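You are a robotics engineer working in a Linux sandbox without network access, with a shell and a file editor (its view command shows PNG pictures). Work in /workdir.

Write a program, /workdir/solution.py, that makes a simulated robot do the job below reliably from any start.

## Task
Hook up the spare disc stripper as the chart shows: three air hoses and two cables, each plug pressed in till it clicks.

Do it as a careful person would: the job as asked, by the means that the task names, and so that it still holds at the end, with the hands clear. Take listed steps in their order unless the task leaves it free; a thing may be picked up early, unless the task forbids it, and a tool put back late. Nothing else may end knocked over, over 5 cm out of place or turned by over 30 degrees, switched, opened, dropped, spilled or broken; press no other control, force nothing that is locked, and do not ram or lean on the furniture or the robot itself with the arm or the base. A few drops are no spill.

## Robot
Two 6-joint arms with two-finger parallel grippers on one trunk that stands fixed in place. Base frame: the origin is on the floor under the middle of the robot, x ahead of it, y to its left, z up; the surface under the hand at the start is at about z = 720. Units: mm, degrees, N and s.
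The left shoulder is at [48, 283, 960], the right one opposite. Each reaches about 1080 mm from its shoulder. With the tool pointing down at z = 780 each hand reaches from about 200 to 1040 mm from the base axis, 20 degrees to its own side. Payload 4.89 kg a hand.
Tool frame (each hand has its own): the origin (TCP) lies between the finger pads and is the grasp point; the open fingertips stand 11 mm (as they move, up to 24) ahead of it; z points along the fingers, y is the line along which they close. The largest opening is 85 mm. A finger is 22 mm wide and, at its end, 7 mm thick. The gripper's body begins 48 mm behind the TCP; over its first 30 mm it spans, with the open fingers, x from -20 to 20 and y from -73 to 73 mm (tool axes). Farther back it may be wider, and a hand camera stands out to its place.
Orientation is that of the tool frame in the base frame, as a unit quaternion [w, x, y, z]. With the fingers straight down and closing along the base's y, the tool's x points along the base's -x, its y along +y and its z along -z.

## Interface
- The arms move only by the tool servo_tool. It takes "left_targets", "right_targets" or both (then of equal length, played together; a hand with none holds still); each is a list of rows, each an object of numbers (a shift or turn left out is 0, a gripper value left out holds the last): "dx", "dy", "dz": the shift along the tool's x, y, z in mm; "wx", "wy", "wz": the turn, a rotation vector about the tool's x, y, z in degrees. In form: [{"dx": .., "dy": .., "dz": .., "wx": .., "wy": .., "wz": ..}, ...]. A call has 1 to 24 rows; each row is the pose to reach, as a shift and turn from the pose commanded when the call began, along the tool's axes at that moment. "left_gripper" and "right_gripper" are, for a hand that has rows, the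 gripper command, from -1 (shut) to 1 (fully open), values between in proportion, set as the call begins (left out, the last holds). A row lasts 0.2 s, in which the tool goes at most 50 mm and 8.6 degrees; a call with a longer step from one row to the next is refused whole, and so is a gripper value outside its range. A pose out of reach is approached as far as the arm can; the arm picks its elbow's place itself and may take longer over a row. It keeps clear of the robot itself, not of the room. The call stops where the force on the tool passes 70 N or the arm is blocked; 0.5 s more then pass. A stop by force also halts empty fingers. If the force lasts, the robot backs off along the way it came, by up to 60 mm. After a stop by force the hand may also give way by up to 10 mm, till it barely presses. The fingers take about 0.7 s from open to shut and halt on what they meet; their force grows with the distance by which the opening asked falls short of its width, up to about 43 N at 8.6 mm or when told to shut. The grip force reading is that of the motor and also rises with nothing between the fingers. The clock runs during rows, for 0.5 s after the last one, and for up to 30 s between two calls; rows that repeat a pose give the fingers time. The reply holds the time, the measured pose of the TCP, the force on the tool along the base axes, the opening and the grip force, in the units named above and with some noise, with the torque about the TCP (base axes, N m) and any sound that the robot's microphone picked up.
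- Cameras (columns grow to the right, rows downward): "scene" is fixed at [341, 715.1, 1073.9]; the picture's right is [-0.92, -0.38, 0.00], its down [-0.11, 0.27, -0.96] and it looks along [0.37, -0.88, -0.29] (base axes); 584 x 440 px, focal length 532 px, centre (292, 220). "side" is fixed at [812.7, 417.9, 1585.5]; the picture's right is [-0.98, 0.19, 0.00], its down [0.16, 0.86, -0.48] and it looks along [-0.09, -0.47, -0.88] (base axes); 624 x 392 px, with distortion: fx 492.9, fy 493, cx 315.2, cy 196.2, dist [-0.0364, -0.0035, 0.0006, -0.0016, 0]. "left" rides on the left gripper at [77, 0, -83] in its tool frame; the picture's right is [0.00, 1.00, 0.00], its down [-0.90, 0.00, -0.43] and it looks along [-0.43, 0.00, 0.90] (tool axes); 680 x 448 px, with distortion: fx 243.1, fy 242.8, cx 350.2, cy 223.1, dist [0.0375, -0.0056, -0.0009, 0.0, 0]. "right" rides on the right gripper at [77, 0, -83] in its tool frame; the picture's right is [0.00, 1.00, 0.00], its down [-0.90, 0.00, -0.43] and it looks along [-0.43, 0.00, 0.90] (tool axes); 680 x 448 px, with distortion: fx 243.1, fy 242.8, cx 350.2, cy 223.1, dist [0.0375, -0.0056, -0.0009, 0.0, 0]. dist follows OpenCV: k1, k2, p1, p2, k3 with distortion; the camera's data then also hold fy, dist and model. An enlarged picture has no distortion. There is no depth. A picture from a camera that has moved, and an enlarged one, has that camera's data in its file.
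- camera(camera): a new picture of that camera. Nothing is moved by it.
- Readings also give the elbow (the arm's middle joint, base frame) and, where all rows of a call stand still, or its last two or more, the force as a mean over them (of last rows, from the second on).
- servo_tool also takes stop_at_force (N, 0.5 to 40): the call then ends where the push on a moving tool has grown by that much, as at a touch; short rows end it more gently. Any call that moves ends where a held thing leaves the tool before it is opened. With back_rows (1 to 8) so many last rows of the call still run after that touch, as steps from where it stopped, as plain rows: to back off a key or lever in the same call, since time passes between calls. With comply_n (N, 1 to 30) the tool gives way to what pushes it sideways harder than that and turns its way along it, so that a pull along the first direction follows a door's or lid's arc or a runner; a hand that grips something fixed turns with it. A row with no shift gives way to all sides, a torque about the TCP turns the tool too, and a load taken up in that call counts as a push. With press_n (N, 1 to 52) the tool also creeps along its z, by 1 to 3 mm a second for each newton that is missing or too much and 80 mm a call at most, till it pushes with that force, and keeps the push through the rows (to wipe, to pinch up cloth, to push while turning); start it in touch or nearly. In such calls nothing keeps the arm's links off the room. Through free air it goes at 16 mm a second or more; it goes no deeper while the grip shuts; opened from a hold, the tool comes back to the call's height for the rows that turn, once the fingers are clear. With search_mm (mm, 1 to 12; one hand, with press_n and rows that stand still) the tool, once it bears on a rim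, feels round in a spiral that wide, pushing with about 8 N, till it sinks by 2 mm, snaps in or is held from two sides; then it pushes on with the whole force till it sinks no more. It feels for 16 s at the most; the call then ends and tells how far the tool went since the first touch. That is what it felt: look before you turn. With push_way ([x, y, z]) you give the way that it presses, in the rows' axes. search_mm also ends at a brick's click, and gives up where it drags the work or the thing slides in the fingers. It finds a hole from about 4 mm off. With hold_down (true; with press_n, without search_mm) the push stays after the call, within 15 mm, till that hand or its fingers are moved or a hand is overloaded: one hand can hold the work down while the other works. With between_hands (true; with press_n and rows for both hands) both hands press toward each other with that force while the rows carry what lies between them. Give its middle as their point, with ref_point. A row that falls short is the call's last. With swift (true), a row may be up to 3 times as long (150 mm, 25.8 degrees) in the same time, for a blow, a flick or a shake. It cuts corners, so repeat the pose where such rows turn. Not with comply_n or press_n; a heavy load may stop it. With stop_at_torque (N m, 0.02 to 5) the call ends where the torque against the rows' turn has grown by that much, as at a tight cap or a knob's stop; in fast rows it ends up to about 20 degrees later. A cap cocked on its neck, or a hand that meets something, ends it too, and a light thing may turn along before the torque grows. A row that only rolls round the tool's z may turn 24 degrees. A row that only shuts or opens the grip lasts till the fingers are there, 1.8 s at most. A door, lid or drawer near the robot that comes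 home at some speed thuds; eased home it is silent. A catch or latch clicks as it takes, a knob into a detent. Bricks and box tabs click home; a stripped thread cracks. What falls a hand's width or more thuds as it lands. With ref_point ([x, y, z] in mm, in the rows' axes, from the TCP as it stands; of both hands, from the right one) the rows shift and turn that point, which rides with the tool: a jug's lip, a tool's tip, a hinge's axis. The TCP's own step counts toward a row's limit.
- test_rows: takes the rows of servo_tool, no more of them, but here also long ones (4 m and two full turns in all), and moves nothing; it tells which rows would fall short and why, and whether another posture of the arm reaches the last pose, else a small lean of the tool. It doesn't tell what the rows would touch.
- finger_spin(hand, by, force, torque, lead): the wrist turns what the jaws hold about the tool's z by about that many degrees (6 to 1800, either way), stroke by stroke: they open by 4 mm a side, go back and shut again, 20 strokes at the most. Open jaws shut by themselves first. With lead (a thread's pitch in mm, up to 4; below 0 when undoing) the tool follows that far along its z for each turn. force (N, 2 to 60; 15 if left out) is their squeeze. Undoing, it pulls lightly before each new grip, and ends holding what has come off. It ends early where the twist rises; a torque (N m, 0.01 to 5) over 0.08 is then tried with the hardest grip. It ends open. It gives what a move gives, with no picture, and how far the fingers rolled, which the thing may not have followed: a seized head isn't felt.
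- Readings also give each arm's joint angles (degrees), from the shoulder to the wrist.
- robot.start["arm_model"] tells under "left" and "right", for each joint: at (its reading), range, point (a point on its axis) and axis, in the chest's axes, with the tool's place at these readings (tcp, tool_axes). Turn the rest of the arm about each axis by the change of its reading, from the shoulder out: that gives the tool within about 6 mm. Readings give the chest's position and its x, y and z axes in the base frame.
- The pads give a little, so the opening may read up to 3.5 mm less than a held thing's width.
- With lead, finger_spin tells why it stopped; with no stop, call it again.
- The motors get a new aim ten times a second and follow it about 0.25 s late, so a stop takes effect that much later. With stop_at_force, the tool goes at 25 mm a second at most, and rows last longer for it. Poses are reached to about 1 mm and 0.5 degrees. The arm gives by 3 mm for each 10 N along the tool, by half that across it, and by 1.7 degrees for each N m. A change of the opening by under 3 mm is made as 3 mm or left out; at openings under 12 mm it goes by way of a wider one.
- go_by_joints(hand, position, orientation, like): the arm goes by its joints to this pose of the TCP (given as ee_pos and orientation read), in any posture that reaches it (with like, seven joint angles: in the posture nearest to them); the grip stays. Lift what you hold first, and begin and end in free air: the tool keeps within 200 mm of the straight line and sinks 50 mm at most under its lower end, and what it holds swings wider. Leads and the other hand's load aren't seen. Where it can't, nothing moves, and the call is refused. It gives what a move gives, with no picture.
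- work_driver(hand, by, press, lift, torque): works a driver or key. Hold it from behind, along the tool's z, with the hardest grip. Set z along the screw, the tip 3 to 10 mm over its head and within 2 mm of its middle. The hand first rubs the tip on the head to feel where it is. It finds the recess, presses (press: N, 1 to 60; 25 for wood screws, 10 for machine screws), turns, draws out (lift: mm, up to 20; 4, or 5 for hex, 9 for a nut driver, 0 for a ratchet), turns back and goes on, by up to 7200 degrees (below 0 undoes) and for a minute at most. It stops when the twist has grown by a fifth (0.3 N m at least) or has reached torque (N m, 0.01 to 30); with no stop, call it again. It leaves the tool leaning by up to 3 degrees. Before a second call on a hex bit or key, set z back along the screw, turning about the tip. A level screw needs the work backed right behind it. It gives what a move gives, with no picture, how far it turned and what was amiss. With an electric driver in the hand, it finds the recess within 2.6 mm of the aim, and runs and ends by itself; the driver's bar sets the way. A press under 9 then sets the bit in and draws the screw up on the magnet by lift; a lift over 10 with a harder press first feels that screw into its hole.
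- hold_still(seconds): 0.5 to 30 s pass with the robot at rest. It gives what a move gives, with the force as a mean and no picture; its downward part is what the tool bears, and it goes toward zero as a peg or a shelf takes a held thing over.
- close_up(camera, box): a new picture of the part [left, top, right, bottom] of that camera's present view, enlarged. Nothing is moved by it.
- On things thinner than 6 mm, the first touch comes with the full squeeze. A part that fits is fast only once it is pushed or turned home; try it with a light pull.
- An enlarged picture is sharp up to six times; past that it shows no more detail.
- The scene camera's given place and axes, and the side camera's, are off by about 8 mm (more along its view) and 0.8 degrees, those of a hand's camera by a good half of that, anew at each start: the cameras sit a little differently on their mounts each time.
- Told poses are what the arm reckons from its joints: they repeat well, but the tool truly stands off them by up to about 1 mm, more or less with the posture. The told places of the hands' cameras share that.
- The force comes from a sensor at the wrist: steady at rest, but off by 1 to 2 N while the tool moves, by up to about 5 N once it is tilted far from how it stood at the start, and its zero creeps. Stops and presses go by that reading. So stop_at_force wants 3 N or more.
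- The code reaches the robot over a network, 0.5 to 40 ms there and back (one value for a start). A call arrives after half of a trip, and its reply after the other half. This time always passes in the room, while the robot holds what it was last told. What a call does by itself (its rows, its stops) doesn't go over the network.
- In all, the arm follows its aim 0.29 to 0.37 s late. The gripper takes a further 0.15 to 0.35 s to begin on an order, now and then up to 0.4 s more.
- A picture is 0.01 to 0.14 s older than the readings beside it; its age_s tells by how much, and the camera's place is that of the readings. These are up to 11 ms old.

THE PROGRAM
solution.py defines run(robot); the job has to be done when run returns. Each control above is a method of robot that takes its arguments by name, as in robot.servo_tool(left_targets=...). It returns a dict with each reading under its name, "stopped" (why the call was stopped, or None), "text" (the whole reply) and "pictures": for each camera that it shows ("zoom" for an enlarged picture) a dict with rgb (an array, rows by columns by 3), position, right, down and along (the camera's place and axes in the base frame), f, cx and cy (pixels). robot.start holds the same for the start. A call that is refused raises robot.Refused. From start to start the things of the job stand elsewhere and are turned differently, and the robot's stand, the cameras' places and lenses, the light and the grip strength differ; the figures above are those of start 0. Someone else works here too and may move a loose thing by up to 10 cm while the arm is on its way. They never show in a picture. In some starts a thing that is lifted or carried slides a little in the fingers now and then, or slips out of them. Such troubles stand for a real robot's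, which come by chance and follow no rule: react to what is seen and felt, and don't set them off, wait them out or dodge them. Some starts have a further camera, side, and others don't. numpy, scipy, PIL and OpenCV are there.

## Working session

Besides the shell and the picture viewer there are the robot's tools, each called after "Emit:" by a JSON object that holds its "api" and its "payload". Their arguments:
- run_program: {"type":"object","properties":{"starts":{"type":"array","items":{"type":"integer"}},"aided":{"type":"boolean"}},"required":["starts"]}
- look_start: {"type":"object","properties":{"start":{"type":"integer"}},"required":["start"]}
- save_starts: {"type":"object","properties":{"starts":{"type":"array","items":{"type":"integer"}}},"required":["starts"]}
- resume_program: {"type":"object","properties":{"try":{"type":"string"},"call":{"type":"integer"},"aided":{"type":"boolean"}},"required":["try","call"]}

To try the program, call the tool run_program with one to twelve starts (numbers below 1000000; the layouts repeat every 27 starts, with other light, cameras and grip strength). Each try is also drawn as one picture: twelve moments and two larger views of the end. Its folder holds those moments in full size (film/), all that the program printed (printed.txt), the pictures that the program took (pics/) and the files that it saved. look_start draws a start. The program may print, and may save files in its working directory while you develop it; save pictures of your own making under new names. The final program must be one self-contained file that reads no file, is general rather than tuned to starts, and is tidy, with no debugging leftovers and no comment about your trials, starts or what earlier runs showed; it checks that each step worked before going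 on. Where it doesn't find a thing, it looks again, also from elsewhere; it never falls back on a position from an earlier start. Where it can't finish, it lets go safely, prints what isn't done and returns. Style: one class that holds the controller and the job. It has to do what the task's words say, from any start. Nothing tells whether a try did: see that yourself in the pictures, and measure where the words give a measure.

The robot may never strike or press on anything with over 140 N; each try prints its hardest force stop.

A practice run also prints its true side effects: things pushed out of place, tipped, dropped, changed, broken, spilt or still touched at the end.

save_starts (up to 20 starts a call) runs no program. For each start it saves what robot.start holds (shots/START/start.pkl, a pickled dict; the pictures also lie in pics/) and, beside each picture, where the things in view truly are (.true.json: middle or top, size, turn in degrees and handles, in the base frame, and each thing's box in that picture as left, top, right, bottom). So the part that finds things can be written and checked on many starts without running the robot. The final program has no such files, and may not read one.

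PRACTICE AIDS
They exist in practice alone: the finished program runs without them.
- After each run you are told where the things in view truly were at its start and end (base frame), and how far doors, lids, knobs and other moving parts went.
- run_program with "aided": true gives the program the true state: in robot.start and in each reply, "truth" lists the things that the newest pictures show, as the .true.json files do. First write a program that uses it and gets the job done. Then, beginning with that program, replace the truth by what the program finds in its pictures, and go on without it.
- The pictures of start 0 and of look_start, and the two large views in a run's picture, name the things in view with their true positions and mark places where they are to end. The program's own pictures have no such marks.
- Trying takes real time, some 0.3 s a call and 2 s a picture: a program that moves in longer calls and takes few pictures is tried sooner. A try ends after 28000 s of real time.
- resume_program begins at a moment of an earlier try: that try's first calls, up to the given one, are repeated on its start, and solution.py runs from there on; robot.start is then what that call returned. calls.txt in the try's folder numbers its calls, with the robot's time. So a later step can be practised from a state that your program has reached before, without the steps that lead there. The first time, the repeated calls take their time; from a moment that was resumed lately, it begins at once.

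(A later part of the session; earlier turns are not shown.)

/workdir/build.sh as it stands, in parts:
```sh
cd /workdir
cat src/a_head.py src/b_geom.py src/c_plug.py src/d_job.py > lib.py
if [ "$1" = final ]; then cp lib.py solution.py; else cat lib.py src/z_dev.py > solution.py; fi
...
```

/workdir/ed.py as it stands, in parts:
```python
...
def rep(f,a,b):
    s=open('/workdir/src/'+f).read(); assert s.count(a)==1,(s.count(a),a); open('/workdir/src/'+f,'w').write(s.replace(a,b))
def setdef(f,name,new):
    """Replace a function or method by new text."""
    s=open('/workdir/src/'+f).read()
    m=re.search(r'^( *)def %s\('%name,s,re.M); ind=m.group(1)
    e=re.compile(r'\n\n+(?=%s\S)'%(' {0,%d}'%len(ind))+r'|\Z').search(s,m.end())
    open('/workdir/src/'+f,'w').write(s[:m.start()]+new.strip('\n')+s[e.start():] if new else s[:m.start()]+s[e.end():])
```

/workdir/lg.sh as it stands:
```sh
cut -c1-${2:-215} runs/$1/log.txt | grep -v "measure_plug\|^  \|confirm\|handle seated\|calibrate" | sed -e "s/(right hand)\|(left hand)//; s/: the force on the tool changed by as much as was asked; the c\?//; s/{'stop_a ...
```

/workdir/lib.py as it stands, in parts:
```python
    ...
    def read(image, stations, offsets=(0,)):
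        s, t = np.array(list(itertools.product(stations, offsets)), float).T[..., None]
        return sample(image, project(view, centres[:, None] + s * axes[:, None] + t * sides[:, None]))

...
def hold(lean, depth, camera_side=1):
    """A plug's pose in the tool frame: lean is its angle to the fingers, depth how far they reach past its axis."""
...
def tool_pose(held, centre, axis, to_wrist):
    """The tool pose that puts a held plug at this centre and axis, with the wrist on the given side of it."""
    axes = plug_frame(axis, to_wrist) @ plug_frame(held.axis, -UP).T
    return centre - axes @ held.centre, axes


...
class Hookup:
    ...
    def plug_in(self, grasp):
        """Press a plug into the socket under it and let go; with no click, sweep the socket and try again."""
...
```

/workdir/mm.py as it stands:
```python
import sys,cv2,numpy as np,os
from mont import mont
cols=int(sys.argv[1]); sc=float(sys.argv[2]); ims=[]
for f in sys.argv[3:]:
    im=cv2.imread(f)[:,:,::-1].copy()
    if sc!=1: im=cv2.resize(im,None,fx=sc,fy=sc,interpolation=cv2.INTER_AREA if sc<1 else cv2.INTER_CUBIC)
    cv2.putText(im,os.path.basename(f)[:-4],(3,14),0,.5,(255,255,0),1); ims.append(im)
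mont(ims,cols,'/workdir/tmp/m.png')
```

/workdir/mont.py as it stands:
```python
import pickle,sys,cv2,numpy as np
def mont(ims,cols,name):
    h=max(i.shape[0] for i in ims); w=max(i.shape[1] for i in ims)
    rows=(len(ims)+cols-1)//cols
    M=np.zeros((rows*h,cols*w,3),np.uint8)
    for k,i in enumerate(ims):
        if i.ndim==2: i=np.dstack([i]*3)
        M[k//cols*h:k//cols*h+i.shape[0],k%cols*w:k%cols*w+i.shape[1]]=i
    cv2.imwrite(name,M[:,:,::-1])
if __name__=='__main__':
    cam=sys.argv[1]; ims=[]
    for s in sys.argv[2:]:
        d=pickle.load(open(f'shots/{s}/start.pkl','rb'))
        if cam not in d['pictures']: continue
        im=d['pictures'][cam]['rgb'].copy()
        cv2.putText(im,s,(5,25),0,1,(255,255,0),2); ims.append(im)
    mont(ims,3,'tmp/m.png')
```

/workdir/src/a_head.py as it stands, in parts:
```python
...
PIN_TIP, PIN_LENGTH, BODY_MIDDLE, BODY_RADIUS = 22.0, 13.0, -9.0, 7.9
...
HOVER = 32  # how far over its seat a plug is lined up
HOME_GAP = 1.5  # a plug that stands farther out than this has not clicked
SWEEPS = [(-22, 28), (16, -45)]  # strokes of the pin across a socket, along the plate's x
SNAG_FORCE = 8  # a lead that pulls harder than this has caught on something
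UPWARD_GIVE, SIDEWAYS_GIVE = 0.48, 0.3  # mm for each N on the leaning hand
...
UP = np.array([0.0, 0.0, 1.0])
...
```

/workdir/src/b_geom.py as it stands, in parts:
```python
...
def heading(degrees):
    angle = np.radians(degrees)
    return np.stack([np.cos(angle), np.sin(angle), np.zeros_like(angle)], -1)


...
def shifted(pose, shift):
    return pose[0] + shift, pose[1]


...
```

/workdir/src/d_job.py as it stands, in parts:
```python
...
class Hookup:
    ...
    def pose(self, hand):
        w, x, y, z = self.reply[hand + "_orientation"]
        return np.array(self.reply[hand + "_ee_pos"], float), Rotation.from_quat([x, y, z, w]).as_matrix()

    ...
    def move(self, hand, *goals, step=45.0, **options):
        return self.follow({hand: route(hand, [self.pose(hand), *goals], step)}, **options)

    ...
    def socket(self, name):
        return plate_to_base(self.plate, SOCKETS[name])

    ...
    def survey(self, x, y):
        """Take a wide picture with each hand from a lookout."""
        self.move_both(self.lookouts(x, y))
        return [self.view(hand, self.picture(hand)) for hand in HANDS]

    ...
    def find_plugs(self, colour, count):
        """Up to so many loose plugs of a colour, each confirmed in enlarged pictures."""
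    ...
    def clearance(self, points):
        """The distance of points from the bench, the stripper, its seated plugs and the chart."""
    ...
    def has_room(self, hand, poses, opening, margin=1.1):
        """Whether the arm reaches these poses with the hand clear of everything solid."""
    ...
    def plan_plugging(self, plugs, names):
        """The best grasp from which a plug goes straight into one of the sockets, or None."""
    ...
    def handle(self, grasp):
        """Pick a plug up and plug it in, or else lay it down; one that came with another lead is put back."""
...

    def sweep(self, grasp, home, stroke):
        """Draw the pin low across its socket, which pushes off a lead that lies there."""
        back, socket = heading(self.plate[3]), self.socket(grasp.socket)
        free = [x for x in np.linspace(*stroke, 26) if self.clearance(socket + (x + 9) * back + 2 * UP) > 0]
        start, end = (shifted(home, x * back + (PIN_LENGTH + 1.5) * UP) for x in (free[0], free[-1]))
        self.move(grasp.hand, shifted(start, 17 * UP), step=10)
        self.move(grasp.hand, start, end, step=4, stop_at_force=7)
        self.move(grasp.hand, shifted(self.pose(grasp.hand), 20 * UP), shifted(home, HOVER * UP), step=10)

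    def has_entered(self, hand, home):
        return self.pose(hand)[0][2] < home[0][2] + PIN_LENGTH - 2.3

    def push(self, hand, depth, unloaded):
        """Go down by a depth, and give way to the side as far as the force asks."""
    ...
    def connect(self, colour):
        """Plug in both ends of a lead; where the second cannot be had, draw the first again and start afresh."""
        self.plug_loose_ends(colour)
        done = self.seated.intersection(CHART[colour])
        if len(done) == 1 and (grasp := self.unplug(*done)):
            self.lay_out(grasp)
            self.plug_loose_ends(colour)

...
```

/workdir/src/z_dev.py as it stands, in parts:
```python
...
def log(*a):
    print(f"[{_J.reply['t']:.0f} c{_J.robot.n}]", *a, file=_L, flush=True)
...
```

```bash
cd /workdir && ls runs/050_start428232/v1[2-9]*.png runs/050_start428232/v2[0-7]*.png | xargs -n1 basename | tr '\n' ' '; sh lg.sh 050_start428232 150 | awk '/c114\]/,/c275\]/' | grep -v resting | head -60
```

```text
v120.png v121.png v122.png v123.png v125.png v126.png v127.png v128.png v131.png v134.png v137.png v139.png v148.png v160.png v179.png v180.png v181.png v182.png v183.png v184.png v185.png v186.png v187.png v189.png v190.png v191.png v192.png v195.png v198.png v201.png v204.png v213.png v225.png v244.png v245.png v246.png v247.png v248.png v249.png v250.png v252.png v253.png v254.png v257.png v260.png v263.png v266.png v277.png v278.png v279.png [192 c114] lay_down done 
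[200 c128] find_plugs red 2 ['[825.4 -58.8 727.9] h-52 e0' '[569. 144.5 728.8] h120 e-7'] TRUE [([569 145 729] 23 83) ([825 -58 7
[200 c128] plan_plugging left [569. 144.5 728.8] h120 e-7 -> A held [ 1.7 0. 27.5] lean 45 wrist [-0.06 0.1 0.99] open 22 cost -1 
[215 c136] pick True open 15.3 
[215 c137] look_in_hand [ 1.9 -0.2 28.5] lean 45.5 open 15.3 base [566.2 149.5 773.4] tilt 84.2 TRUE [([567 149 773] 23 83) ([825 -59.
[221 c139] look_in_hand [ 0.5 -0.4 28.7] lean 46 open 15.3 base [699.3 182.1 795.9] tilt 0.7 TRUE [([698 182 796] 41 1) ([816 -46,
[234 c146] insert False off [-0.2 0.1 4.4] 
[236 c148] look_in_hand [ 0.8 -0.4 28.5] lean 46.6 open 15.3 base [698.1 181.6 792.3] tilt 1 TRUE [([697 182 792] 42 0) ([798 -57,
[245 c151] sweep (-22 28) 
[257 c158] insert False off [-0.2 -0.2 3.2] 
[260 c160] look_in_hand [ 0.4 -0.2 28.5] lean 45.4 open 15.3 base [697. 182. 794.6] tilt 1.3 TRUE [([696 182 794] 42 2) ([794 -59,
[269 c163] sweep (16 -45) 
[282 c170] insert False off [-0.1 0.3 3.5] 
[303 c177] lay_down done 
[311 c192] find_plugs red 2 ['[811.1 -49.9 727.9] h-54 e0' '[574.9 207. 727.9] h118 e0'] TRUE [([575 207 728] 28 88) ([811 -50 72
[311 c192] plan_plugging left [574.9 207. 727.9] h118 e0 -> A held [ 1.7 0. 27.5] lean 45 wrist [0 0 1] open 22 cost -1 
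[327 c200] pick True open 15.6 
[327 c201] look_in_hand [ 3.6 -0.4 27.6] lean 47.1 open 15.6 base [574. 207.7 774.7] tilt 91.9 TRUE [([574 207 774] 28 91) ([811 -50.
[334 c204] look_in_hand [ 2.2 -0.6 28.1] lean 47.7 open 15.3 base [699.5 181.9 795.9] tilt 0.4 TRUE [([699 182 796] 100 0) ([807 -54
[347 c211] insert False off [ 0.5 -0.4 4.3] 
[350 c213] look_in_hand [ 2.4 -0.2 27.7] lean 49.2 open 15.3 base [697.9 182.5 792.7] tilt 2 TRUE [([697 183 793] 101 1) ([808 -56
[358 c216] sweep (-22 28) 
[371 c223] insert False off [-0.3 -0. 4. ] 
[373 c225] look_in_hand [ 2.7 -0.1 27.3] lean 49.2 open 15.3 base [697.4 183. 793.6] tilt 0.2 TRUE [([697 183 794] 102 1) ([802 -61
[383 c228] sweep (16 -45) 
[395 c235] insert False off [-0.1 -0.1 2.3] 
[418 c242] lay_down done 
[426 c254] find_plugs red 2 ['[793.5 -8.4 727.9] h-54 e0' '[568.8 264.6 727.9] h95 e0'] TRUE [([569 265 728] 5 90) ([794 -9 728
[426 c254] plan_plugging left [568.8 264.6 727.9] h95 e0 -> A held [ 1.7 0. 27.5] lean 45 wrist [0 0 1] open 22 cost 8 
[442 c262] pick True open 15.3 
[442 c263] look_in_hand [ 1.9 -0.4 27.2] lean 45.7 open 15.3 base [567.6 265.3 772.9] tilt 90.8 TRUE [([568 265 772] 5 90) ([794 -8,
[449 c266] look_in_hand [ 0.7 -0.3 27.6] lean 46.4 open 15.3 base [699.4 180.8 795.7] tilt 0.7 TRUE [([699 181 796] 135 0) ([801 -9,
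[456 c271] servo left {} [679.2 181.8 782.4] [1.3 -1.1 13.8] open 15.3 None ['heard: snap']
[460 c272] insert True off [ 0.5 0.2 -0.2] 
[470 c280] find_plugs red 1 ['[795.2 -12.6 727.9] h-66 e0'] TRUE [([698 182 763] 135 0) ([795 -13 728] 24 90)] 
[470 c280] plan_plugging None 
[470 c280] plan_shifting right [795.2 -12.6 727.9] h-66 e0 -> None held [14.5 0. 14.4] lean 120 wrist [0 0 1] open 22 cost 86 
[481 c285] servo right F6 [794.2 -8.4 759.4] [1.8 0.9 0.7] open 21.9 stopped in row 5 : the force on the tool ch
[483 c286] pick False open 21.9 
[494 c294] find_plugs red 1 ['[793. -15.2 727.9] h-72 e0'] TRUE [([698 182 763] 135 0) ([793 -15 728] 19 90)] 
[494 c294] plan_plugging None 
[494 c294] plan_shifting right [793. -15.2 727.9] h-72 e0 -> None held [11.6 0. 19.5] lean 90 wrist [0.08 0.03 1] open 22 cost 127 
[506 c299] servo right F6 [792.9 -3.3 757.3] [0.8 -0.3 1.4] open 21.9 stopped in row 6 : the force on the tool c
[508 c300] pick False open 21.9 
[519 c308] find_plugs red 1 ['[792.6 -15.7 727.9] h-72 e0'] TRUE [([698 182 763] 135 0) ([792 -16 728] 18 90)] 
[519 c308] plan_plugging None 
[519 c308] plan_shifting right [792.6 -15.7 727.9] h-72 e0 -> None held [11.6 0. 19.5] lean 90 wrist [0.08 0.03 1] open 22 cost 215 
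[531 c313] servo right F6 [791.7 -4.2 757.3] [0.5 -0.1 1.3] open 21.6 stopped in row 6 : the force on the tool c
[533 c314] pick False open 21.6 
[544 c322] find_plugs red 1 ['[792.3 -16. 727.9] h-73 e0'] TRUE [([698 182 763] 135 0) ([792 -16 728] 17 90)] 
[544 c322] plan_plugging None 
[544 c322] plan_shifting None 
[548 c325] plan_tugging left [773. 44.5 726.8] h-87 e7 -> None held [ 0.4 0. 28.4] lean 65 wrist [0.08 0.13 0.99] open 28 cost 70 
[559 c328] servo left F9 [773.9 60.2 750.5] [-1.6 -0.7 1] open 27.6 stopped in row 14 : the force on the tool c
[585 c335] lay_down done 
[585 c335] tug done 
[588 c340] find_plugs red 1 ['[778.4 -48. 727.9] h-84 e0'] TRUE [([698 182 763] 135 0) ([778 -48 728] 7 90)] 
[588 c340] plan_plugging None 
[588 c340] plan_shifting None 
[593 c343] plan_tugging left [780.8 78.1 728.9] h-85 e7 -> None held [11.6 0. 23.2] lean 90 wrist [-0.01 0.12 0.99] open 28 cost 61 
```

Emit:
{"api": "save_starts", "payload": {"starts": [428232,680794,691796]}}

```text
shots/428232: start.pkl, pics/000_scene.true.json, pics/000_right.true.json, pics/000_left.true.json, pics/000_side.true.json
shots/680794: start.pkl, pics/000_scene.true.json, pics/000_right.true.json, pics/000_left.true.json, pics/000_side.true.json
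shots/691796: start.pkl, pics/000_scene.true.json, pics/000_right.true.json, pics/000_left.true.json, pics/000_side.true.json
```

```bash
cd /workdir && R=runs/050_start428232 && python3 mm.py 3 0.7 $R/v120.png $R/v139.png $R/v148.png $R/v160.png $R/v204.png $R/v266.png
```

```text
(no output)
```

View /workdir/tmp/m.png

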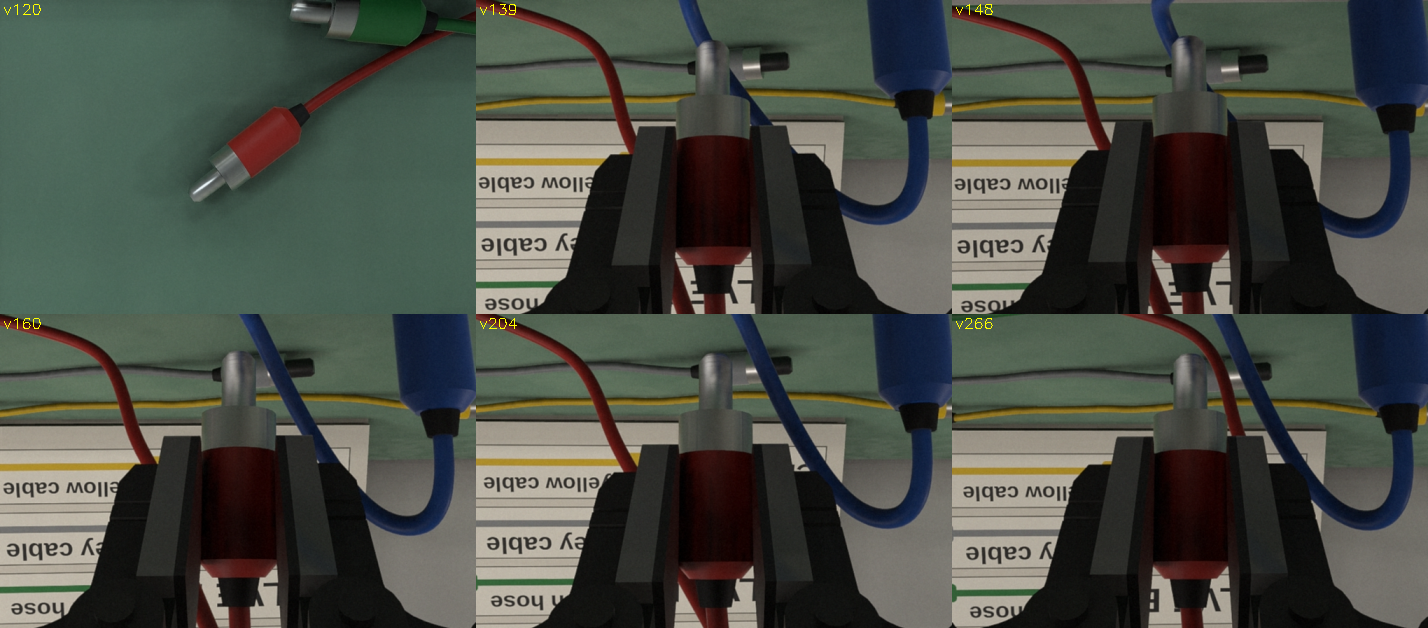

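```bash
cd /workdir && cat > t31.py <<'E'
import glob,re
for f in sorted(glob.glob('runs/*/log.txt')):
    if int(f[5:8])<14: continue
    seq=[];sock=None
    for l in open(f):
        m=re.search(r'plan_plugging .* -> (\w+) ',l)
        if m: sock=m.group(1)
        m=re.search(r'c(\d+)\] insert (\w+) off \[(.*?)\]',l)
        if m:
            z=float(m.group(3).split()[2]); seq.append(f"{'OK' if m.group(2)=='True' else '%.1f'%z}")
            if len(seq)==1: c=m.group(1)
        if ' sweep ' in l: seq.append('s')
        if 'handle seated' in l:
            if 's' in seq: print(f[5:-8],c,sock,' '.join(seq))
            seq=[]
E
python3 t31.py
```

```text
016_start11 124 A 3.8 s OK
016_start7 1078 COIL 0.1 s 2.2 s OK
017_start17 318 EYE 3.9 s 2.3 s 2.8
017_start21 46 AIR 4.8 s OK
017_start21 84 P 1.7 s OK
017_start21 125 SHUT 2.7 s OK
017_start21 384 EYE 3.3 s 3.7 s 3.7
017_start25 70 P 3.5 s OK
017_start26 385 EYE 3.8 s 4.1 s 3.8
027_start47 149 A 3.1 s OK
028_start39 100 A 2.8 s OK
028_start42 128 A 3.8 s 2.7 s OK
039_start260109 123 A 3.0 s OK
039_start344421 44 P 14.1 s OK
039_start428232 103 A 2.9 s 2.6 s OK
050_start236708 289 COIL 2.5 s 1.8 s OK
050_start428232 146 A 4.4 s 3.2 s 3.5
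050_start428232 211 A 4.3 s 4.0 s 2.3
050_start680794 63 AIR 3.3 s 3.2 s 4.2
050_start680794 121 P 3.3 s OK
050_start680794 199 SHUT 3.6 s OK
050_start691796 213 B 4.2 s 4.8 s OK
```

```bash
cd /workdir && cp -r src src_050 && python3 - <<'E'
from ed import *
rep('a_head.py','''SWEEPS = [(-22, 28), (16, -45)]  # strokes of the pin across a socket, along the plate's x
''','''# Strokes of the pin across a socket, from and to (x, y) along the plate's axes.
SWEEPS = [((-22, 0), (28, 0)), ((16, 0), (-45, 0)), ((0, 16), (0, -30)), ((0, -16), (0, 30))]
''')
setdef('d_job.py','sweep','''
    def sweep(self, grasp, home, stroke):
        """Draw the pin low across its socket, as far as there is room; this pushes off a lead that lies there."""
        hand, low = grasp.hand, shifted(home, (PIN_LENGTH + 1.5) * UP)
        offsets = np.linspace(*stroke, 26) @ [heading(self.plate[3]), heading(self.plate[3] + 90)]
        path = [shifted(low, offset) for offset in offsets
                if self.clearance(self.socket(grasp.socket) + offset + 11 * UP) > 9
                and self.has_room(hand, [shifted(low, offset)], 2 * BODY_RADIUS)]
        if path:
            self.move(hand, shifted(path[0], 17 * UP), step=10)
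            self.move(hand, path[0], path[-1], step=4, stop_at_force=7)
            self.move(hand, shifted(self.pose(hand), 20 * UP), shifted(home, HOVER * UP), step=10)
''')
E
sh build.sh; grep -n "def hand_points" -A22 src/b_geom.py; grep -n "def seated_box" -A6 src/*.py
cat > resume.cfg <<'E'
[dict(state='050_start428232/state_114.pkl',call=114,start=428232,code='''
SWEEPS[:]=SWEEPS[2:]+SWEEPS[:2]
plugs=self.find_plugs("red",2); g=self.plan_plugging(plugs,["A"]); self.handle(g); self.survey(-50,170)
'''),
dict(state='050_start680794/state_18.pkl',call=18,start=680794,code='''
SWEEPS[:]=SWEEPS[2:]+SWEEPS[:2]
self.connect("blue"); self.survey(-50,170)
''')]
E
ls runs/050_start680794/state_* | tr '\n' ' '
```

```text
1471 lines
src/c_plug.py:169:def seated_box(name):
src/c_plug.py-170-    x, y, top = SOCKETS[name]
src/c_plug.py-171-    return x - 8, x + 8, y - 8, y + 8, top + 36
src/c_plug.py-172-
src/c_plug.py-173-
src/c_plug.py-174-def behind_block(view, point, plate):
src/c_plug.py-175-    ray = point + np.arange(6, 120, 3.0)[:, None] * unit(view.origin - point)
runs/050_start680794/state_135.pkl runs/050_start680794/state_160.pkl runs/050_start680794/state_174.pkl runs/050_start680794/state_18.pkl runs/050_start680794/state_213.pkl runs/050_start680794/state_227.pkl runs/050_start680794/state_253.pkl runs/050_start680794/state_265.pkl runs/050_start680794/state_277.pkl runs/050_start680794/state_304.pkl runs/050_start680794/state_330.pkl runs/050_start680794/state_352.pkl runs/050_start680794/state_38.pkl runs/050_start680794/state_382.pkl runs/050_start680794/state_408.pkl runs/050_start680794/state_436.pkl runs/050_start680794/state_462.pkl runs/050_start680794/state_96.pkl 
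```

```bash
cd /workdir && sed -i 's/state_18.pkl.,call=18/state_38.pkl'"'"',call=38/' resume.cfg && cat resume.cfg && grep -n "def hand_points" -B2 -A22 src/*.py | cut -d- -f3-
```

```text
[dict(state='050_start428232/state_114.pkl',call=114,start=428232,code='''
SWEEPS[:]=SWEEPS[2:]+SWEEPS[:2]
plugs=self.find_plugs("red",2); g=self.plan_plugging(plugs,["A"]); self.handle(g); self.survey(-50,170)
'''),
dict(state='050_start680794/state_38.pkl',call=38,start=680794,code='''
SWEEPS[:]=SWEEPS[2:]+SWEEPS[:2]
self.connect("blue"); self.survey(-50,170)
''')]

@functools.lru_cache(None)
src/c_plug.py:386:def hand_points(opening):
    """Points spread over the hand's surface, in the tool frame."""
    points = []
    for box in hand_boxes(opening):
        ends = np.reshape(box, (3, 2))
        pitch = 6 if ends[2, 1] > 0 else 12
        grid = np.array(list(itertools.product(*(np.linspace(a, b, int(abs(b - a) / pitch) + 2) for a, b in ends))))
        points.append(grid[(grid[..., None] == ends).any((1, 2))])
    return np.concatenate(points)


def pad_contact(held):
    """The stations of a held plug's axis that lie between the pads."""
    stations = np.arange(-70, 70, 0.25)
    x, _, z = (held.centre + stations[:, None] * held.axis).T
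    return stations[(abs(x) < PAD_HALF_WIDTH) & (z < PAD_TIP) & (z > PAD_TIP - 38)]


@functools.lru_cache(None)
def hold(lean, depth, camera_side=1):
    """A plug's pose in the tool frame: lean is its angle to the fingers, depth how far they reach past its axis."""
    cos, sin, _ = heading(lean)
    axis, to_wrist = np.array([camera_side * sin, 0, cos]), np.array([camera_side * cos, 0, -sin])
```

Emit:
{"api": "resume_program", "payload": {"try": "050_start428232", "call": 114, "aided": true}}

```text
start 428232: the program ran to its end; ended at 370 s after 97 calls; force stops 0; side effects: none; picture: runs/052_start428232/film.png
truly, at the start (base frame, mm): blue hose middle [593.0, 116.0, 723.0]; blue hose plug middle [586.0, 286.0, 728.0], turned 2.0 degrees; blue hose plug middle [596.0, -54.0, 728.0], turned -180.0 degrees; red hose middle [745.0, -3.0, 726.0]; red hose plug middle [609.0, 12.0, 733.0], turned 116.0 degrees; red hose plug middle [782.0, -156.0, 728.0], turned -178.0 degrees; green hose middle [795.0, 134.0, 723.0]; green hose plug middle [800.0, 319.0, 728.0], turned -179.0 degrees; green hose plug middle [781.0, -50.0, 728.0], turned -13.0 degrees; grey cable middle [910.0, 11.0, 723.0]; grey cable plug middle [863.0, 201.0, 728.0], turned -165.0 degrees; grey cable plug middle [956.0, -178.0, 728.0], turned -161.0 degrees; yellow cable middle [951.0, 161.0, 723.0]; yellow cable plug middle [949.0, 316.0, 728.0], turned -177.0 degrees; yellow cable plug middle [953.0, 6.0, 728.0], turned -8.0 degrees
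truly, at the end (base frame, mm): blue hose middle [680.0, 237.0, 772.0]; blue hose plug middle [698.0, 224.0, 763.0], turned 15.0 degrees; blue hose plug middle [676.0, 300.0, 757.0], turned -178.0 degrees; red hose middle [704.0, 94.0, 741.0]; red hose plug middle [577.0, 210.0, 728.0], turned 28.0 degrees; red hose plug middle [808.0, -47.0, 728.0], turned -146.0 degrees; green hose middle [778.0, 159.0, 723.0]; green hose plug middle [775.0, 345.0, 728.0], turned -178.0 degrees; green hose plug middle [773.0, -25.0, 728.0], turned -16.0 degrees; grey cable middle [905.0, 4.0, 723.0]; grey cable plug middle [866.0, 195.0, 728.0], turned -75.0 degrees; grey cable plug middle [943.0, -188.0, 728.0], turned -58.0 degrees; yellow cable middle [951.0, 161.0, 723.0]; yellow cable plug middle [949.0, 316.0, 728.0], turned -177.0 degrees; yellow cable plug middle [953.0, 6.0, 728.0], turned -8.0 degrees
```

```bash
cd /workdir && sh lg.sh 052_start428232 130 | grep -v resting; R=runs/052_start428232; ls $R/v*.png | tail -8; python3 mm.py 3 0.7 $(ls $R/v*.png | tail -7 | head -6)
```

```text
[201 c131] find_plugs red 2 ['[825.6 -58.7 727.9] h-52 e0' '[569.2 144.6 728.4] h120 e-7'] TRUE [([569 145 729] 23 83
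[201 c131] plan_plugging left [569.2 144.6 728.4] h120 e-7 -> A held [ 1.7 0. 27.5] lean 45 wrist [-0.06 0.1 0.99] open 22 c
[216 c139] pick True open 15.3 
[216 c140] look_in_hand [ 1.3 -0.4 27.4] lean 45 open 15.3 base [565.4 149.1 773.7] tilt 84.1 TRUE [([566 149 773] 23
[222 c142] look_in_hand [ 0. -0.3 27.4] lean 46 open 15.3 base [699.5 182.2 796.1] tilt 0.6 TRUE [([699 182 796] 41,
[234 c149] insert False off [-0.2 0.2 3.9] 
[237 c151] look_in_hand [ 0.1 -0.3 27.4] lean 46.4 open 15.3 base [697.1 182.1 793.7] tilt 1 TRUE [([697 182 794] 43,
[245 c154] sweep ((0 16) (0 -30)) 
[258 c161] insert False off [0. 0.5 2.8] 
[260 c163] look_in_hand [-0.1 -0.3 27. ] lean 46.9 open 15.3 base [697.7 182.1 794.6] tilt 0.8 TRUE [([697 182 795] 43,
[267 c166] sweep ((0 -16) (0 30)) 
[271 c169] servo left {'press_n': 9} [679.5 180.9 788.1] [2 -1.6 -0.1] open 15.3 stopped in row 3 : it sank a
[284 c175] insert False off [ 0.5 -1.4 3.4] 
[287 c177] look_in_hand [-0.1 -0.2 26.7] lean 47.3 open 15.3 base [697.9 182.2 793.5] tilt 1 TRUE [([698 183 793] 44,
[296 c180] sweep ((-22 0) (28 0)) 
[299 c183] servo left {'press_n': 9} [682.8 184.7 790.3] [1.6 -2.8 1.1] open 15.3 stopped in row 3 : it sank an
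[320 c189] insert False off [2.3 2.2 5.9] 
[322 c191] look_in_hand [-0.7 -0.5 26.4] lean 47.7 open 15.3 base [698.3 180.8 795.5] tilt 0.7 TRUE [([698 181 795] 45,
[332 c194] sweep ((16 0) (-45 0)) 
[344 c201] insert False off [-0.6 -0.1 3.3] 
[366 c208] lay_down done 
[370 c211] END ['A' 'B' 'COIL' 'EYE' 'IN' 'OPEN' 'OUT' 'SHUT'] real 229
runs/052_start428232/v140.png
runs/052_start428232/v142.png
runs/052_start428232/v151.png
runs/052_start428232/v163.png
runs/052_start428232/v177.png
runs/052_start428232/v191.png
runs/052_start428232/v210.png
runs/052_start428232/v211.png
```

View /workdir/tmp/m.png

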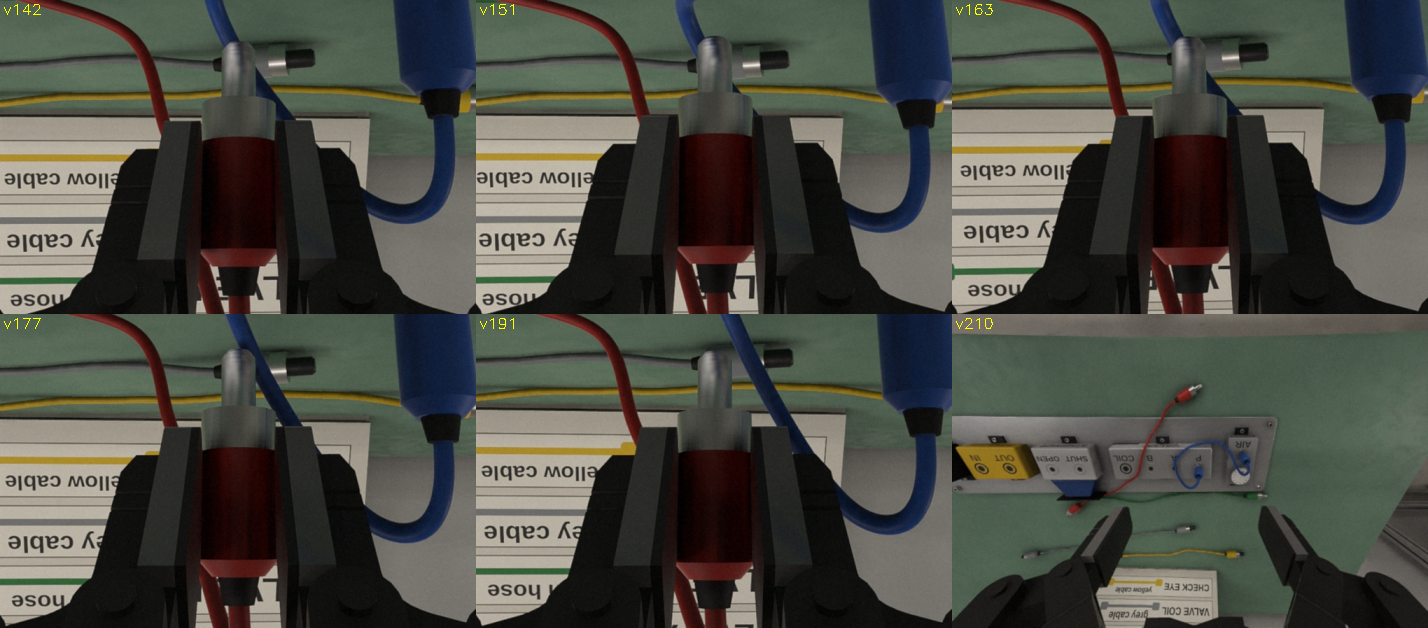

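```bash
cd /workdir && sh lg.sh 050_start428232 190 | awk '/c18\]/,/c128\]/' | grep -v resting | head -50; R=runs/050_start428232; python3 mm.py 3 0.7 $R/v020.png $R/v047.png $R/v075.png $R/v116.png $R/v117.png  $R/v125.png
```

```text
[22 c18] find_chart [1004.4 56.9 720.3 -3.1] 
[22 c18] reseat ({},) 
[28 c24] find_plugs blue 2 ['[596.5 -53.7 727.9] h-90 e0' '[586.2 286.2 727.9] h92 e0'] TRUE [([586 286 728] 2 90) ([596 -54 728] -180 90)] 
[28 c24] plan_plugging left [586.2 286.2 727.9] h92 e0 -> P held [ 1.7 0. 27.5] lean 45 wrist [0 0 1] open 22 cost 15 
[44 c32] pick True open 15.3 
[44 c33] look_in_hand [ 2.3 -0.4 28. ] lean 45.3 open 15.3 base [584.6 287.2 773.4] tilt 90.1 TRUE [([585 286 773] 3 90) ([598 -53 728] -120 90)] 
[51 c36] look_in_hand [ 1.4 -0.5 27.7] lean 47 open 15.3 base [698.9 222.9 796. ] tilt 1.6 TRUE [([698 223 796] 15 1) ([574 1 728] -23 90)] 
[59 c41] servo left {} [678.9 223.9 782.8] [3.8 -2.7 10.5] open 15.3 None ['heard: snap']
[62 c42] insert True off [-0.1 -0.3 -0.2] 
[72 c50] find_plugs blue 1 ['[567.1 -6.2 727.9] h-111 e0'] TRUE [([698 224 763] 15 0) ([567 -6 728] 160 90)] 
[72 c50] plan_plugging right [567.1 -6.2 727.9] h-111 e0 -> AIR held [ 1.7 0. 27.5] lean 45 wrist [0 0 1] open 22 cost 19 
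[87 c58] pick True open 15.3 
[87 c59] look_in_hand [ 1.7 -0.5 27.9] lean 45.7 open 15.3 base [567.9 -7.5 773.1] tilt 90.6 TRUE [([698 224 763] 15 0) ([567 -7 773] 160 90)] 
[94 c62] look_in_hand [ 2.2 -0.6 28. ] lean 46.2 open 15.3 base [676.5 299.2 788.4] tilt 0.6 TRUE [([698 224 763] 15 0) ([677 300 789] -178 1)] 
[98 c65] servo right {'press_n': 9} [658 294.7 783.2] [-1 1.6 0.2] open 15.3 stopped in row 3 : it sank and bears again or is held from two sides; the com []
[106 c69] servo right {} [657.5 294.6 777.1] [-0.9 1.7 11.8] open 15.3 None ['heard: snap']
[109 c70] insert True off [-1.1 -0.8 -1. ] 
[125 c88] find_plugs red 2 ['[921. -90.4 727.9] h-37 e0' '[604.5 92.7 731.3] h157 e-12'] TRUE [([604 93 731] 38 78) ([921 -90 728] -127 90)] 
[125 c88] plan_plugging left [604.5 92.7 731.3] h157 e-12 -> A held [ 1.7 0. 27.5] lean 45 wrist [-0.19 0.08 0.98] open 22 cost 5 
[139 c96] pick True open 15.3 
[139 c97] look_in_hand [ 1.7 -0.3 27.8] lean 47 open 15.3 base [595.6 95.7 776.7] tilt 81.9 TRUE [([596 96 776] 43 81) ([908 -78 728] 50 90)] 
[144 c99] look_in_hand [ 0.3 -0.4 28.8] lean 46.8 open 15.3 base [699.6 182. 795. ] tilt 0.3 TRUE [([699 182 795] 19 0) ([817 -55 728] 31 90)] 
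[148 c102] servo left {'press_n': 9} [679.7 189 794.6] [-2.7 -1.2 6.5] open 15.3
[168 c104] insert False off [ 2.4 1.8 11.2] 
[170 c106] look_in_hand [ 1.8 -0.2 24.9] lean 63.8 open 15.3 base [694.6 181.3 795.4] tilt 17 TRUE [([694 181 795] 17 17) ([817 -56 728] 31 90)] 
[173 c108] look_in_hand [ 2. -0.7 25.4] lean 66.2 open 15.3 base [698.5 181.2 795.4] tilt 2.7 TRUE [([698 181 795] 45 3) ([816 -58 728] 25 90)] 
[192 c114] lay_down done 
[200 c128] find_plugs red 2 ['[825.4 -58.8 727.9] h-52 e0' '[569. 144.5 728.8] h120 e-7'] TRUE [([569 145 729] 23 83) ([825 -58 728] -142 90)] 
```

View /workdir/tmp/m.png

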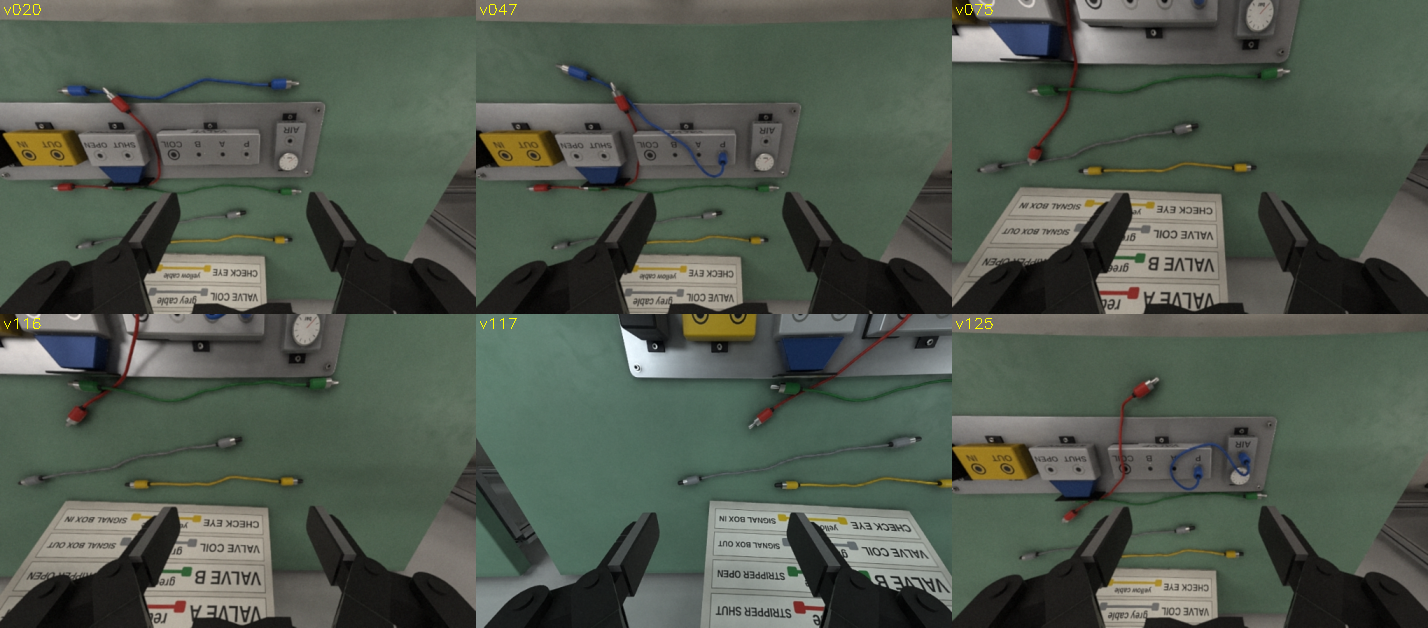

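```bash
cd /workdir && cat > t32.py <<'E'
import glob,re,pickle,numpy as np
rows=[]
for f in sorted(glob.glob('runs/*/log.txt')):
    if int(f[5:8])<14: continue
    L=open(f).read().split('\n')
    m=[re.search(r'calibrate True \[(.*?)\]',l) for l in L]; m=[x for x in m if x]
    if not m: continue
    plate=np.array(m[0].group(1).split(),float)
    steps=[];fails={};cur=None
    for l in L:
        m=re.search(r'plan_plugging (\w+) \[(.*?)\] h(-?\d+).* -> (\w+) ',l)
        if m: cur=(m.group(4),m.group(1),np.array(m.group(2).split(),float)[:2]-plate[:2],int(m.group(3)))
        m=re.search(r'insert (\w+) off \[(.*?)\]',l)
        if m and cur:
            if m.group(1)=='True' and cur[0] in('AIR','P') and len(steps)<2: steps.append(cur)
            if m.group(1)=='False' and cur[0] in ('AIR','P','A'): fails[cur[0]]=fails.get(cur[0],0)+1
    if len(steps)==2: rows.append((steps[0][0],steps[0][3]>0,f[5:-8],' '.join(f"{s}:{h[0]} {p.round().astype(int)} h{a}" for s,h,p,a in steps),fails or ''))
for r in sorted(rows,key=lambda r:r[:3]): print(*r[2:], 'L',int(r[2].split('start')[1])%27)
E
python3 t32.py
```

```text
016_start6 AIR:r [-116 -280] h-90 P:l [-189  142] h-169  L 6
028_start35 AIR:r [-131 -346] h-85 P:l [-188  206] h162  L 8
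039_start989890 AIR:r [-139 -290] h-97 P:l [-189  245] h173  L 16
017_start11 AIR:l [-113  190] h83 P:r [-137   -3] h-140  L 11
017_start15 AIR:l [-134  158] h92 P:l [-110  -32] h-115  L 15
017_start17 AIR:l [-125  180] h94 P:l [-111  -34] h-114  L 17
017_start18 AIR:l [-121  118] h87 P:l [-192    5] h-145  L 18
017_start21 AIR:l [-123   76] h87 P:r [-120  -56] h-115 {'AIR': 1, 'P': 1} L 21
017_start22 AIR:l [-120   53] h91 P:l [-186  360] h165  L 22
017_start24 AIR:l [-112  186] h85 P:r [-143  -47] h-125  L 24
017_start25 AIR:l [-110  148] h87 P:l [-118  -45] h-121 {'P': 1} L 25
017_start26 AIR:l [-116  152] h87 P:r [-113  -58] h-111  L 26
017_start5 AIR:l [-148  161] h95 P:r [-138  -52] h-122  L 5
017_start7 AIR:l [-106  123] h92 P:r [-124  -58] h-116  L 7
048_start428232 AIR:l [-112  187] h92 P:l [223 117] h-43  L 12
049_start428232 AIR:l [-112  187] h92 P:l [138  56] h-65  L 12
016_start8 P:r [-110  -72] h-92 AIR:l [-136  351] h124  L 8
027_start27 P:r [-118  -86] h-93 AIR:l [-188  289] h142  L 0
027_start36 P:r [-117 -201] h-94 AIR:l [-189  240] h164  L 9
039_start344421 P:r [-116 -201] h-94 AIR:l [-180  113] h-160 {'P': 1} L 9
039_start986310 P:r [-118  -86] h-93 AIR:l [-161  330] h135  L 0
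048_start344421 P:r [-116 -201] h-94 AIR:l [ 11 311] h98  L 9
049_start344421 P:r [-116 -201] h-94 AIR:l [-114  282] h101  L 9
050_start344421 P:r [-116 -201] h-94 AIR:l [-197  169] h-177  L 9
050_start680794 P:r [-131 -360] h-75 AIR:l [-188   81] h-174 {'AIR': 3, 'P': 1} L 16
016_start10 P:l [-105  162] h91 AIR:l [-138  -65] h-136  L 10
016_start11 P:l [-113  190] h83 AIR:r [-153 -103] h-133 {'A': 1} L 11
016_start3 P:l [-149  239] h99 AIR:l [-192  -31] h-166  L 3
016_start4 P:l [-117  198] h92 AIR:r [-176  -82] h-139  L 4
016_start5 P:l [-148  161] h95 AIR:r [-119 -131] h-114  L 5
016_start7 P:l [-106  123] h92 AIR:l [-136  -25] h-129  L 7
027_start29 P:l [-114  133] h90 AIR:l [-117  273] h120  L 2
027_start31 P:l [-117  199] h92 AIR:l [-117  273] h118  L 4
027_start33 P:l [-119   60] h91 AIR:r [-188  -44] h-158  L 6
027_start40 P:l [-134  211] h92 AIR:r [-199  -25] h-163  L 13
027_start41 P:l [-121  158] h92 AIR:r [-174  -60] h-155  L 14
027_start46 P:l [-145  103] h96 AIR:l [-192  -32] h-162  L 19
027_start47 P:l [-110  114] h85 AIR:r [-150 -103] h-132 {'A': 1} L 20
027_start48 P:l [-123   76] h87 AIR:l [-121  272] h114  L 21
027_start49 P:l [-120   53] h90 AIR:l [-116  274] h120  L 22
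027_start50 P:l [-134  149] h95 AIR:l [-151  252] h-140  L 23
028_start28 P:l [-117  172] h88 AIR:r [-168  -65] h-143  L 1
028_start30 P:l [-150  239] h99 AIR:r [-181  -63] h-130  L 3
028_start32 P:l [-148  161] h95 AIR:l [-116  271] h116  L 5
028_start34 P:l [-106  123] h92 AIR:l [-120  271] h120  L 7
028_start37 P:l [-105  161] h91 AIR:l [-162  -92] h-135  L 10
028_start38 P:l [-113  189] h82 AIR:l [-117  272] h118  L 11
028_start39 P:l [-112  187] h92 AIR:l [-156  -82] h-139 {'A': 1} L 12
028_start42 P:l [-135  157] h92 AIR:r [-188  -59] h-146 {'A': 2} L 15
028_start43 P:l [-124   51] h84 AIR:l [-115  273] h121  L 16
028_start44 P:l [-124  180] h94 AIR:r [-188  -62] h-145  L 17
028_start45 P:l [-122  117] h88 AIR:l [-114  274] h125  L 18
039_start206286 P:l [-119   60] h90 AIR:l [-194  202] h156  L 6
039_start260109 P:l [-121  118] h87 AIR:r [-128 -124] h-118 {'A': 1} L 18
039_start351838 P:l [-117  172] h88 AIR:r [-191  -18] h-170  L 1
039_start423509 P:l [-120  158] h92 AIR:l [-128  285] h129  L 14
039_start428232 P:l [-112  187] h92 AIR:l [-183  -73] h-143 {'A': 2} L 12
039_start449876 P:l [-114  134] h90 AIR:l [-84 311] h110  L 2
039_start519944 P:l [-147  161] h95 AIR:l [-119  285] h115  L 5
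039_start579386 P:l [-110  114] h86 AIR:l [-121  270] h114  L 20
039_start845377 P:l [-106  123] h92 AIR:l [-119  273] h119  L 7
048_start260109 P:l [-121  117] h87 AIR:l [205 -20] h-59  L 18
049_start260109 P:l [-121  117] h88 AIR:l [ 68 349] h80  L 18
049_start449876 P:l [-114  133] h90 AIR:l [242 133] h-43  L 2
049_start519944 P:l [-147  161] h95 AIR:l [199  33] h-86  L 5
049_start845377 P:l [-106  123] h92 AIR:l [152 251] h46  L 7
050_start12114 P:l [-122  118] h87 AIR:r [-188  -60] h-147  L 18
050_start226894 P:l [-134  211] h92 AIR:l [-115  285] h115  L 13
050_start236708 P:l [-115  153] h87 AIR:r [-197  -36] h-156  L 26
050_start285103 P:l [-105  162] h91 AIR:l [-191  256] h-157  L 10
050_start423509 P:l [-120  158] h92 AIR:l [-114  273] h121  L 14
050_start428232 P:l [-112  187] h92 AIR:r [-131 -106] h-111 {'A': 7} L 12
050_start5856 P:l [-113  185] h86 AIR:r [-106 -129] h-114  L 24
050_start691796 P:l [-114  134] h90 AIR:r [-188  -57] h-147  L 2
```

Emit:
{"api": "resume_program", "payload": {"try": "050_start680794", "call": 38, "aided": true}}

```text
start 680794: the program ran to its end; ended at 152 s after 55 calls; force stops 0; side effects: none; picture: runs/053_start680794/film.png
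truly, at the start (base frame, mm): blue hose middle [597.0, -113.0, 723.0]; blue hose plug middle [602.0, 57.0, 728.0], turned -1.0 degrees; blue hose plug middle [598.0, -284.0, 728.0], turned -177.0 degrees; red hose middle [807.0, -143.0, 723.0]; red hose plug middle [804.0, 42.0, 728.0], turned -177.0 degrees; red hose plug middle [813.0, -328.0, 728.0], turned 1.0 degrees; green hose middle [824.0, 76.0, 725.0]; green hose plug middle [818.0, 249.0, 728.0], turned 8.0 degrees; green hose plug middle [736.0, 8.0, 750.0], turned 44.0 degrees; grey cable middle [899.0, -21.0, 732.0]; grey cable plug middle [883.0, 171.0, 728.0], turned -163.0 degrees; grey cable plug middle [863.0, -210.0, 728.0], turned -23.0 degrees; yellow cable middle [906.0, -98.0, 723.0]; yellow cable plug middle [908.0, 57.0, 728.0], turned -7.0 degrees; yellow cable plug middle [904.0, -253.0, 728.0], turned -37.0 degrees
truly, at the end (base frame, mm): blue hose middle [693.0, 187.0, 796.0]; blue hose plug middle [698.0, 124.0, 763.0], turned -45.0 degrees; blue hose plug middle [676.0, 200.0, 757.0], turned -178.0 degrees; red hose middle [807.0, -143.0, 723.0]; red hose plug middle [804.0, 42.0, 728.0], turned -177.0 degrees; red hose plug middle [813.0, -328.0, 728.0], turned 1.0 degrees; green hose middle [824.0, 76.0, 725.0]; green hose plug middle [818.0, 249.0, 728.0], turned 8.0 degrees; green hose plug middle [736.0, 8.0, 750.0], turned 44.0 degrees; grey cable middle [899.0, -21.0, 732.0]; grey cable plug middle [883.0, 171.0, 728.0], turned -163.0 degrees; grey cable plug middle [863.0, -210.0, 728.0], turned -23.0 degrees; yellow cable middle [906.0, -98.0, 723.0]; yellow cable plug middle [908.0, 57.0, 728.0], turned -7.0 degrees; yellow cable plug middle [904.0, -253.0, 728.0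], turned -37.0 degrees; hook-up chart middle [1053.0, 39.0, 853.0], turned -92.0 degrees
```

```bash
cd /workdir && R=$(ls -d runs/*680794 | tail -1); sh lg.sh $(basename $R) 130 | grep -v resting; python3 mm.py 3 0.7 $(ls $R/v*.png | head -2) $(ls $R/v*.png | tail -2)
```

```text
[65 c44] find_plugs blue 2 ['[606.4 47.4 727.9] h89 e0' '[ 557.9 -291.6 727.9] h-95 e0'] TRUE [([607 48 728] -1 90)
[65 c44] plan_plugging right [ 557.9 -291.6 727.9] h-95 e0 -> AIR held [ 1.7 0. 27.5] lean 45 wrist [0 0 1] open 22 c
[81 c52] pick True open 15.6 
[81 c53] look_in_hand [ 1.7 0.4 26.3] lean 46.3 open 15.6 base [ 557.4 -290.8 773.4] tilt 91.2 TRUE [([605 42 728] -4
[89 c56] look_in_hand [ 2.1 -0.2 26.9] lean 46.6 open 15.6 base [675.8 198.6 787.6] tilt 0.4 TRUE [([509 236 728] -98 
[98 c62] servo right {} [657.4 199.3 776.5] [1.4 -2.7 23.5] open 15.6 None ['heard: snap']
[101 c63] insert True off [ 0.6 -0.4 -0.4] 
[112 c70] find_plugs blue 1 ['[508.6 236.1 727.9] h172 e0'] TRUE [([510 237 728] -98 90) ([676 200 757] -178
[112 c70] plan_plugging left [508.6 236.1 727.9] h172 e0 -> P held [ 3.7 0. 26.9] lean 53 wrist [0 0 1] open 22 cost 6
[126 c78] pick True open 15.1 
[126 c79] look_in_hand [ 4.2 -0.4 26.7] lean 51.4 open 15.1 base [507.5 236.2 773.1] tilt 88.4 TRUE [([509 236 773] -98
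[131 c81] look_in_hand [ 3.3 -0.2 25.8] lean 53.9 open 15.1 base [697.8 123.9 796.7] tilt 2.4 TRUE [([699 124 797] -45,
[139 c86] servo left {} [677.7 123.7 780.5] [1.5 -2.2 10.2] open 15.1 None ['heard: snap']
[142 c87] insert True off [-0.5 0.3 -0.4] 
[152 c93] END ['A' 'B' 'COIL' 'EYE' 'IN' 'OPEN' 'OUT' 'SHUT'] real 76
```

```bash
cd /workdir && sed -n 60,68p runs/050_start680794/calls.txt | cut -c1-100; cat > resume.cfg <<'E'
[dict(state='050_start680794/state_38.pkl',call=64,start=680794,code='''
SWEEPS[:]=SWEEPS[2:]+SWEEPS[:2]
p=Record(colour="blue",centre=np.array([558,-291,728.]),axis=heading(-95))
g=Record(plug=p,aim=p,hand="right",held=hold(45,6.5),socket="AIR",overhang=0,to_wrist=UP,opening=22,pose=tool_pose(hold(45,6.5),p.centre,p.axis,UP))
self.plug_in(g); self.survey(-50,170)
''')]
E
```

```text
60 96.5 s servo_tool
61 97.9 s servo_tool
62 99.4 s servo_tool
63 101.5 s servo_tool
64 104.1 s servo_tool
65 104.1 s close_up
66 106.0 s servo_tool
67 109.7 s servo_tool
68 111.4 s servo_tool
```

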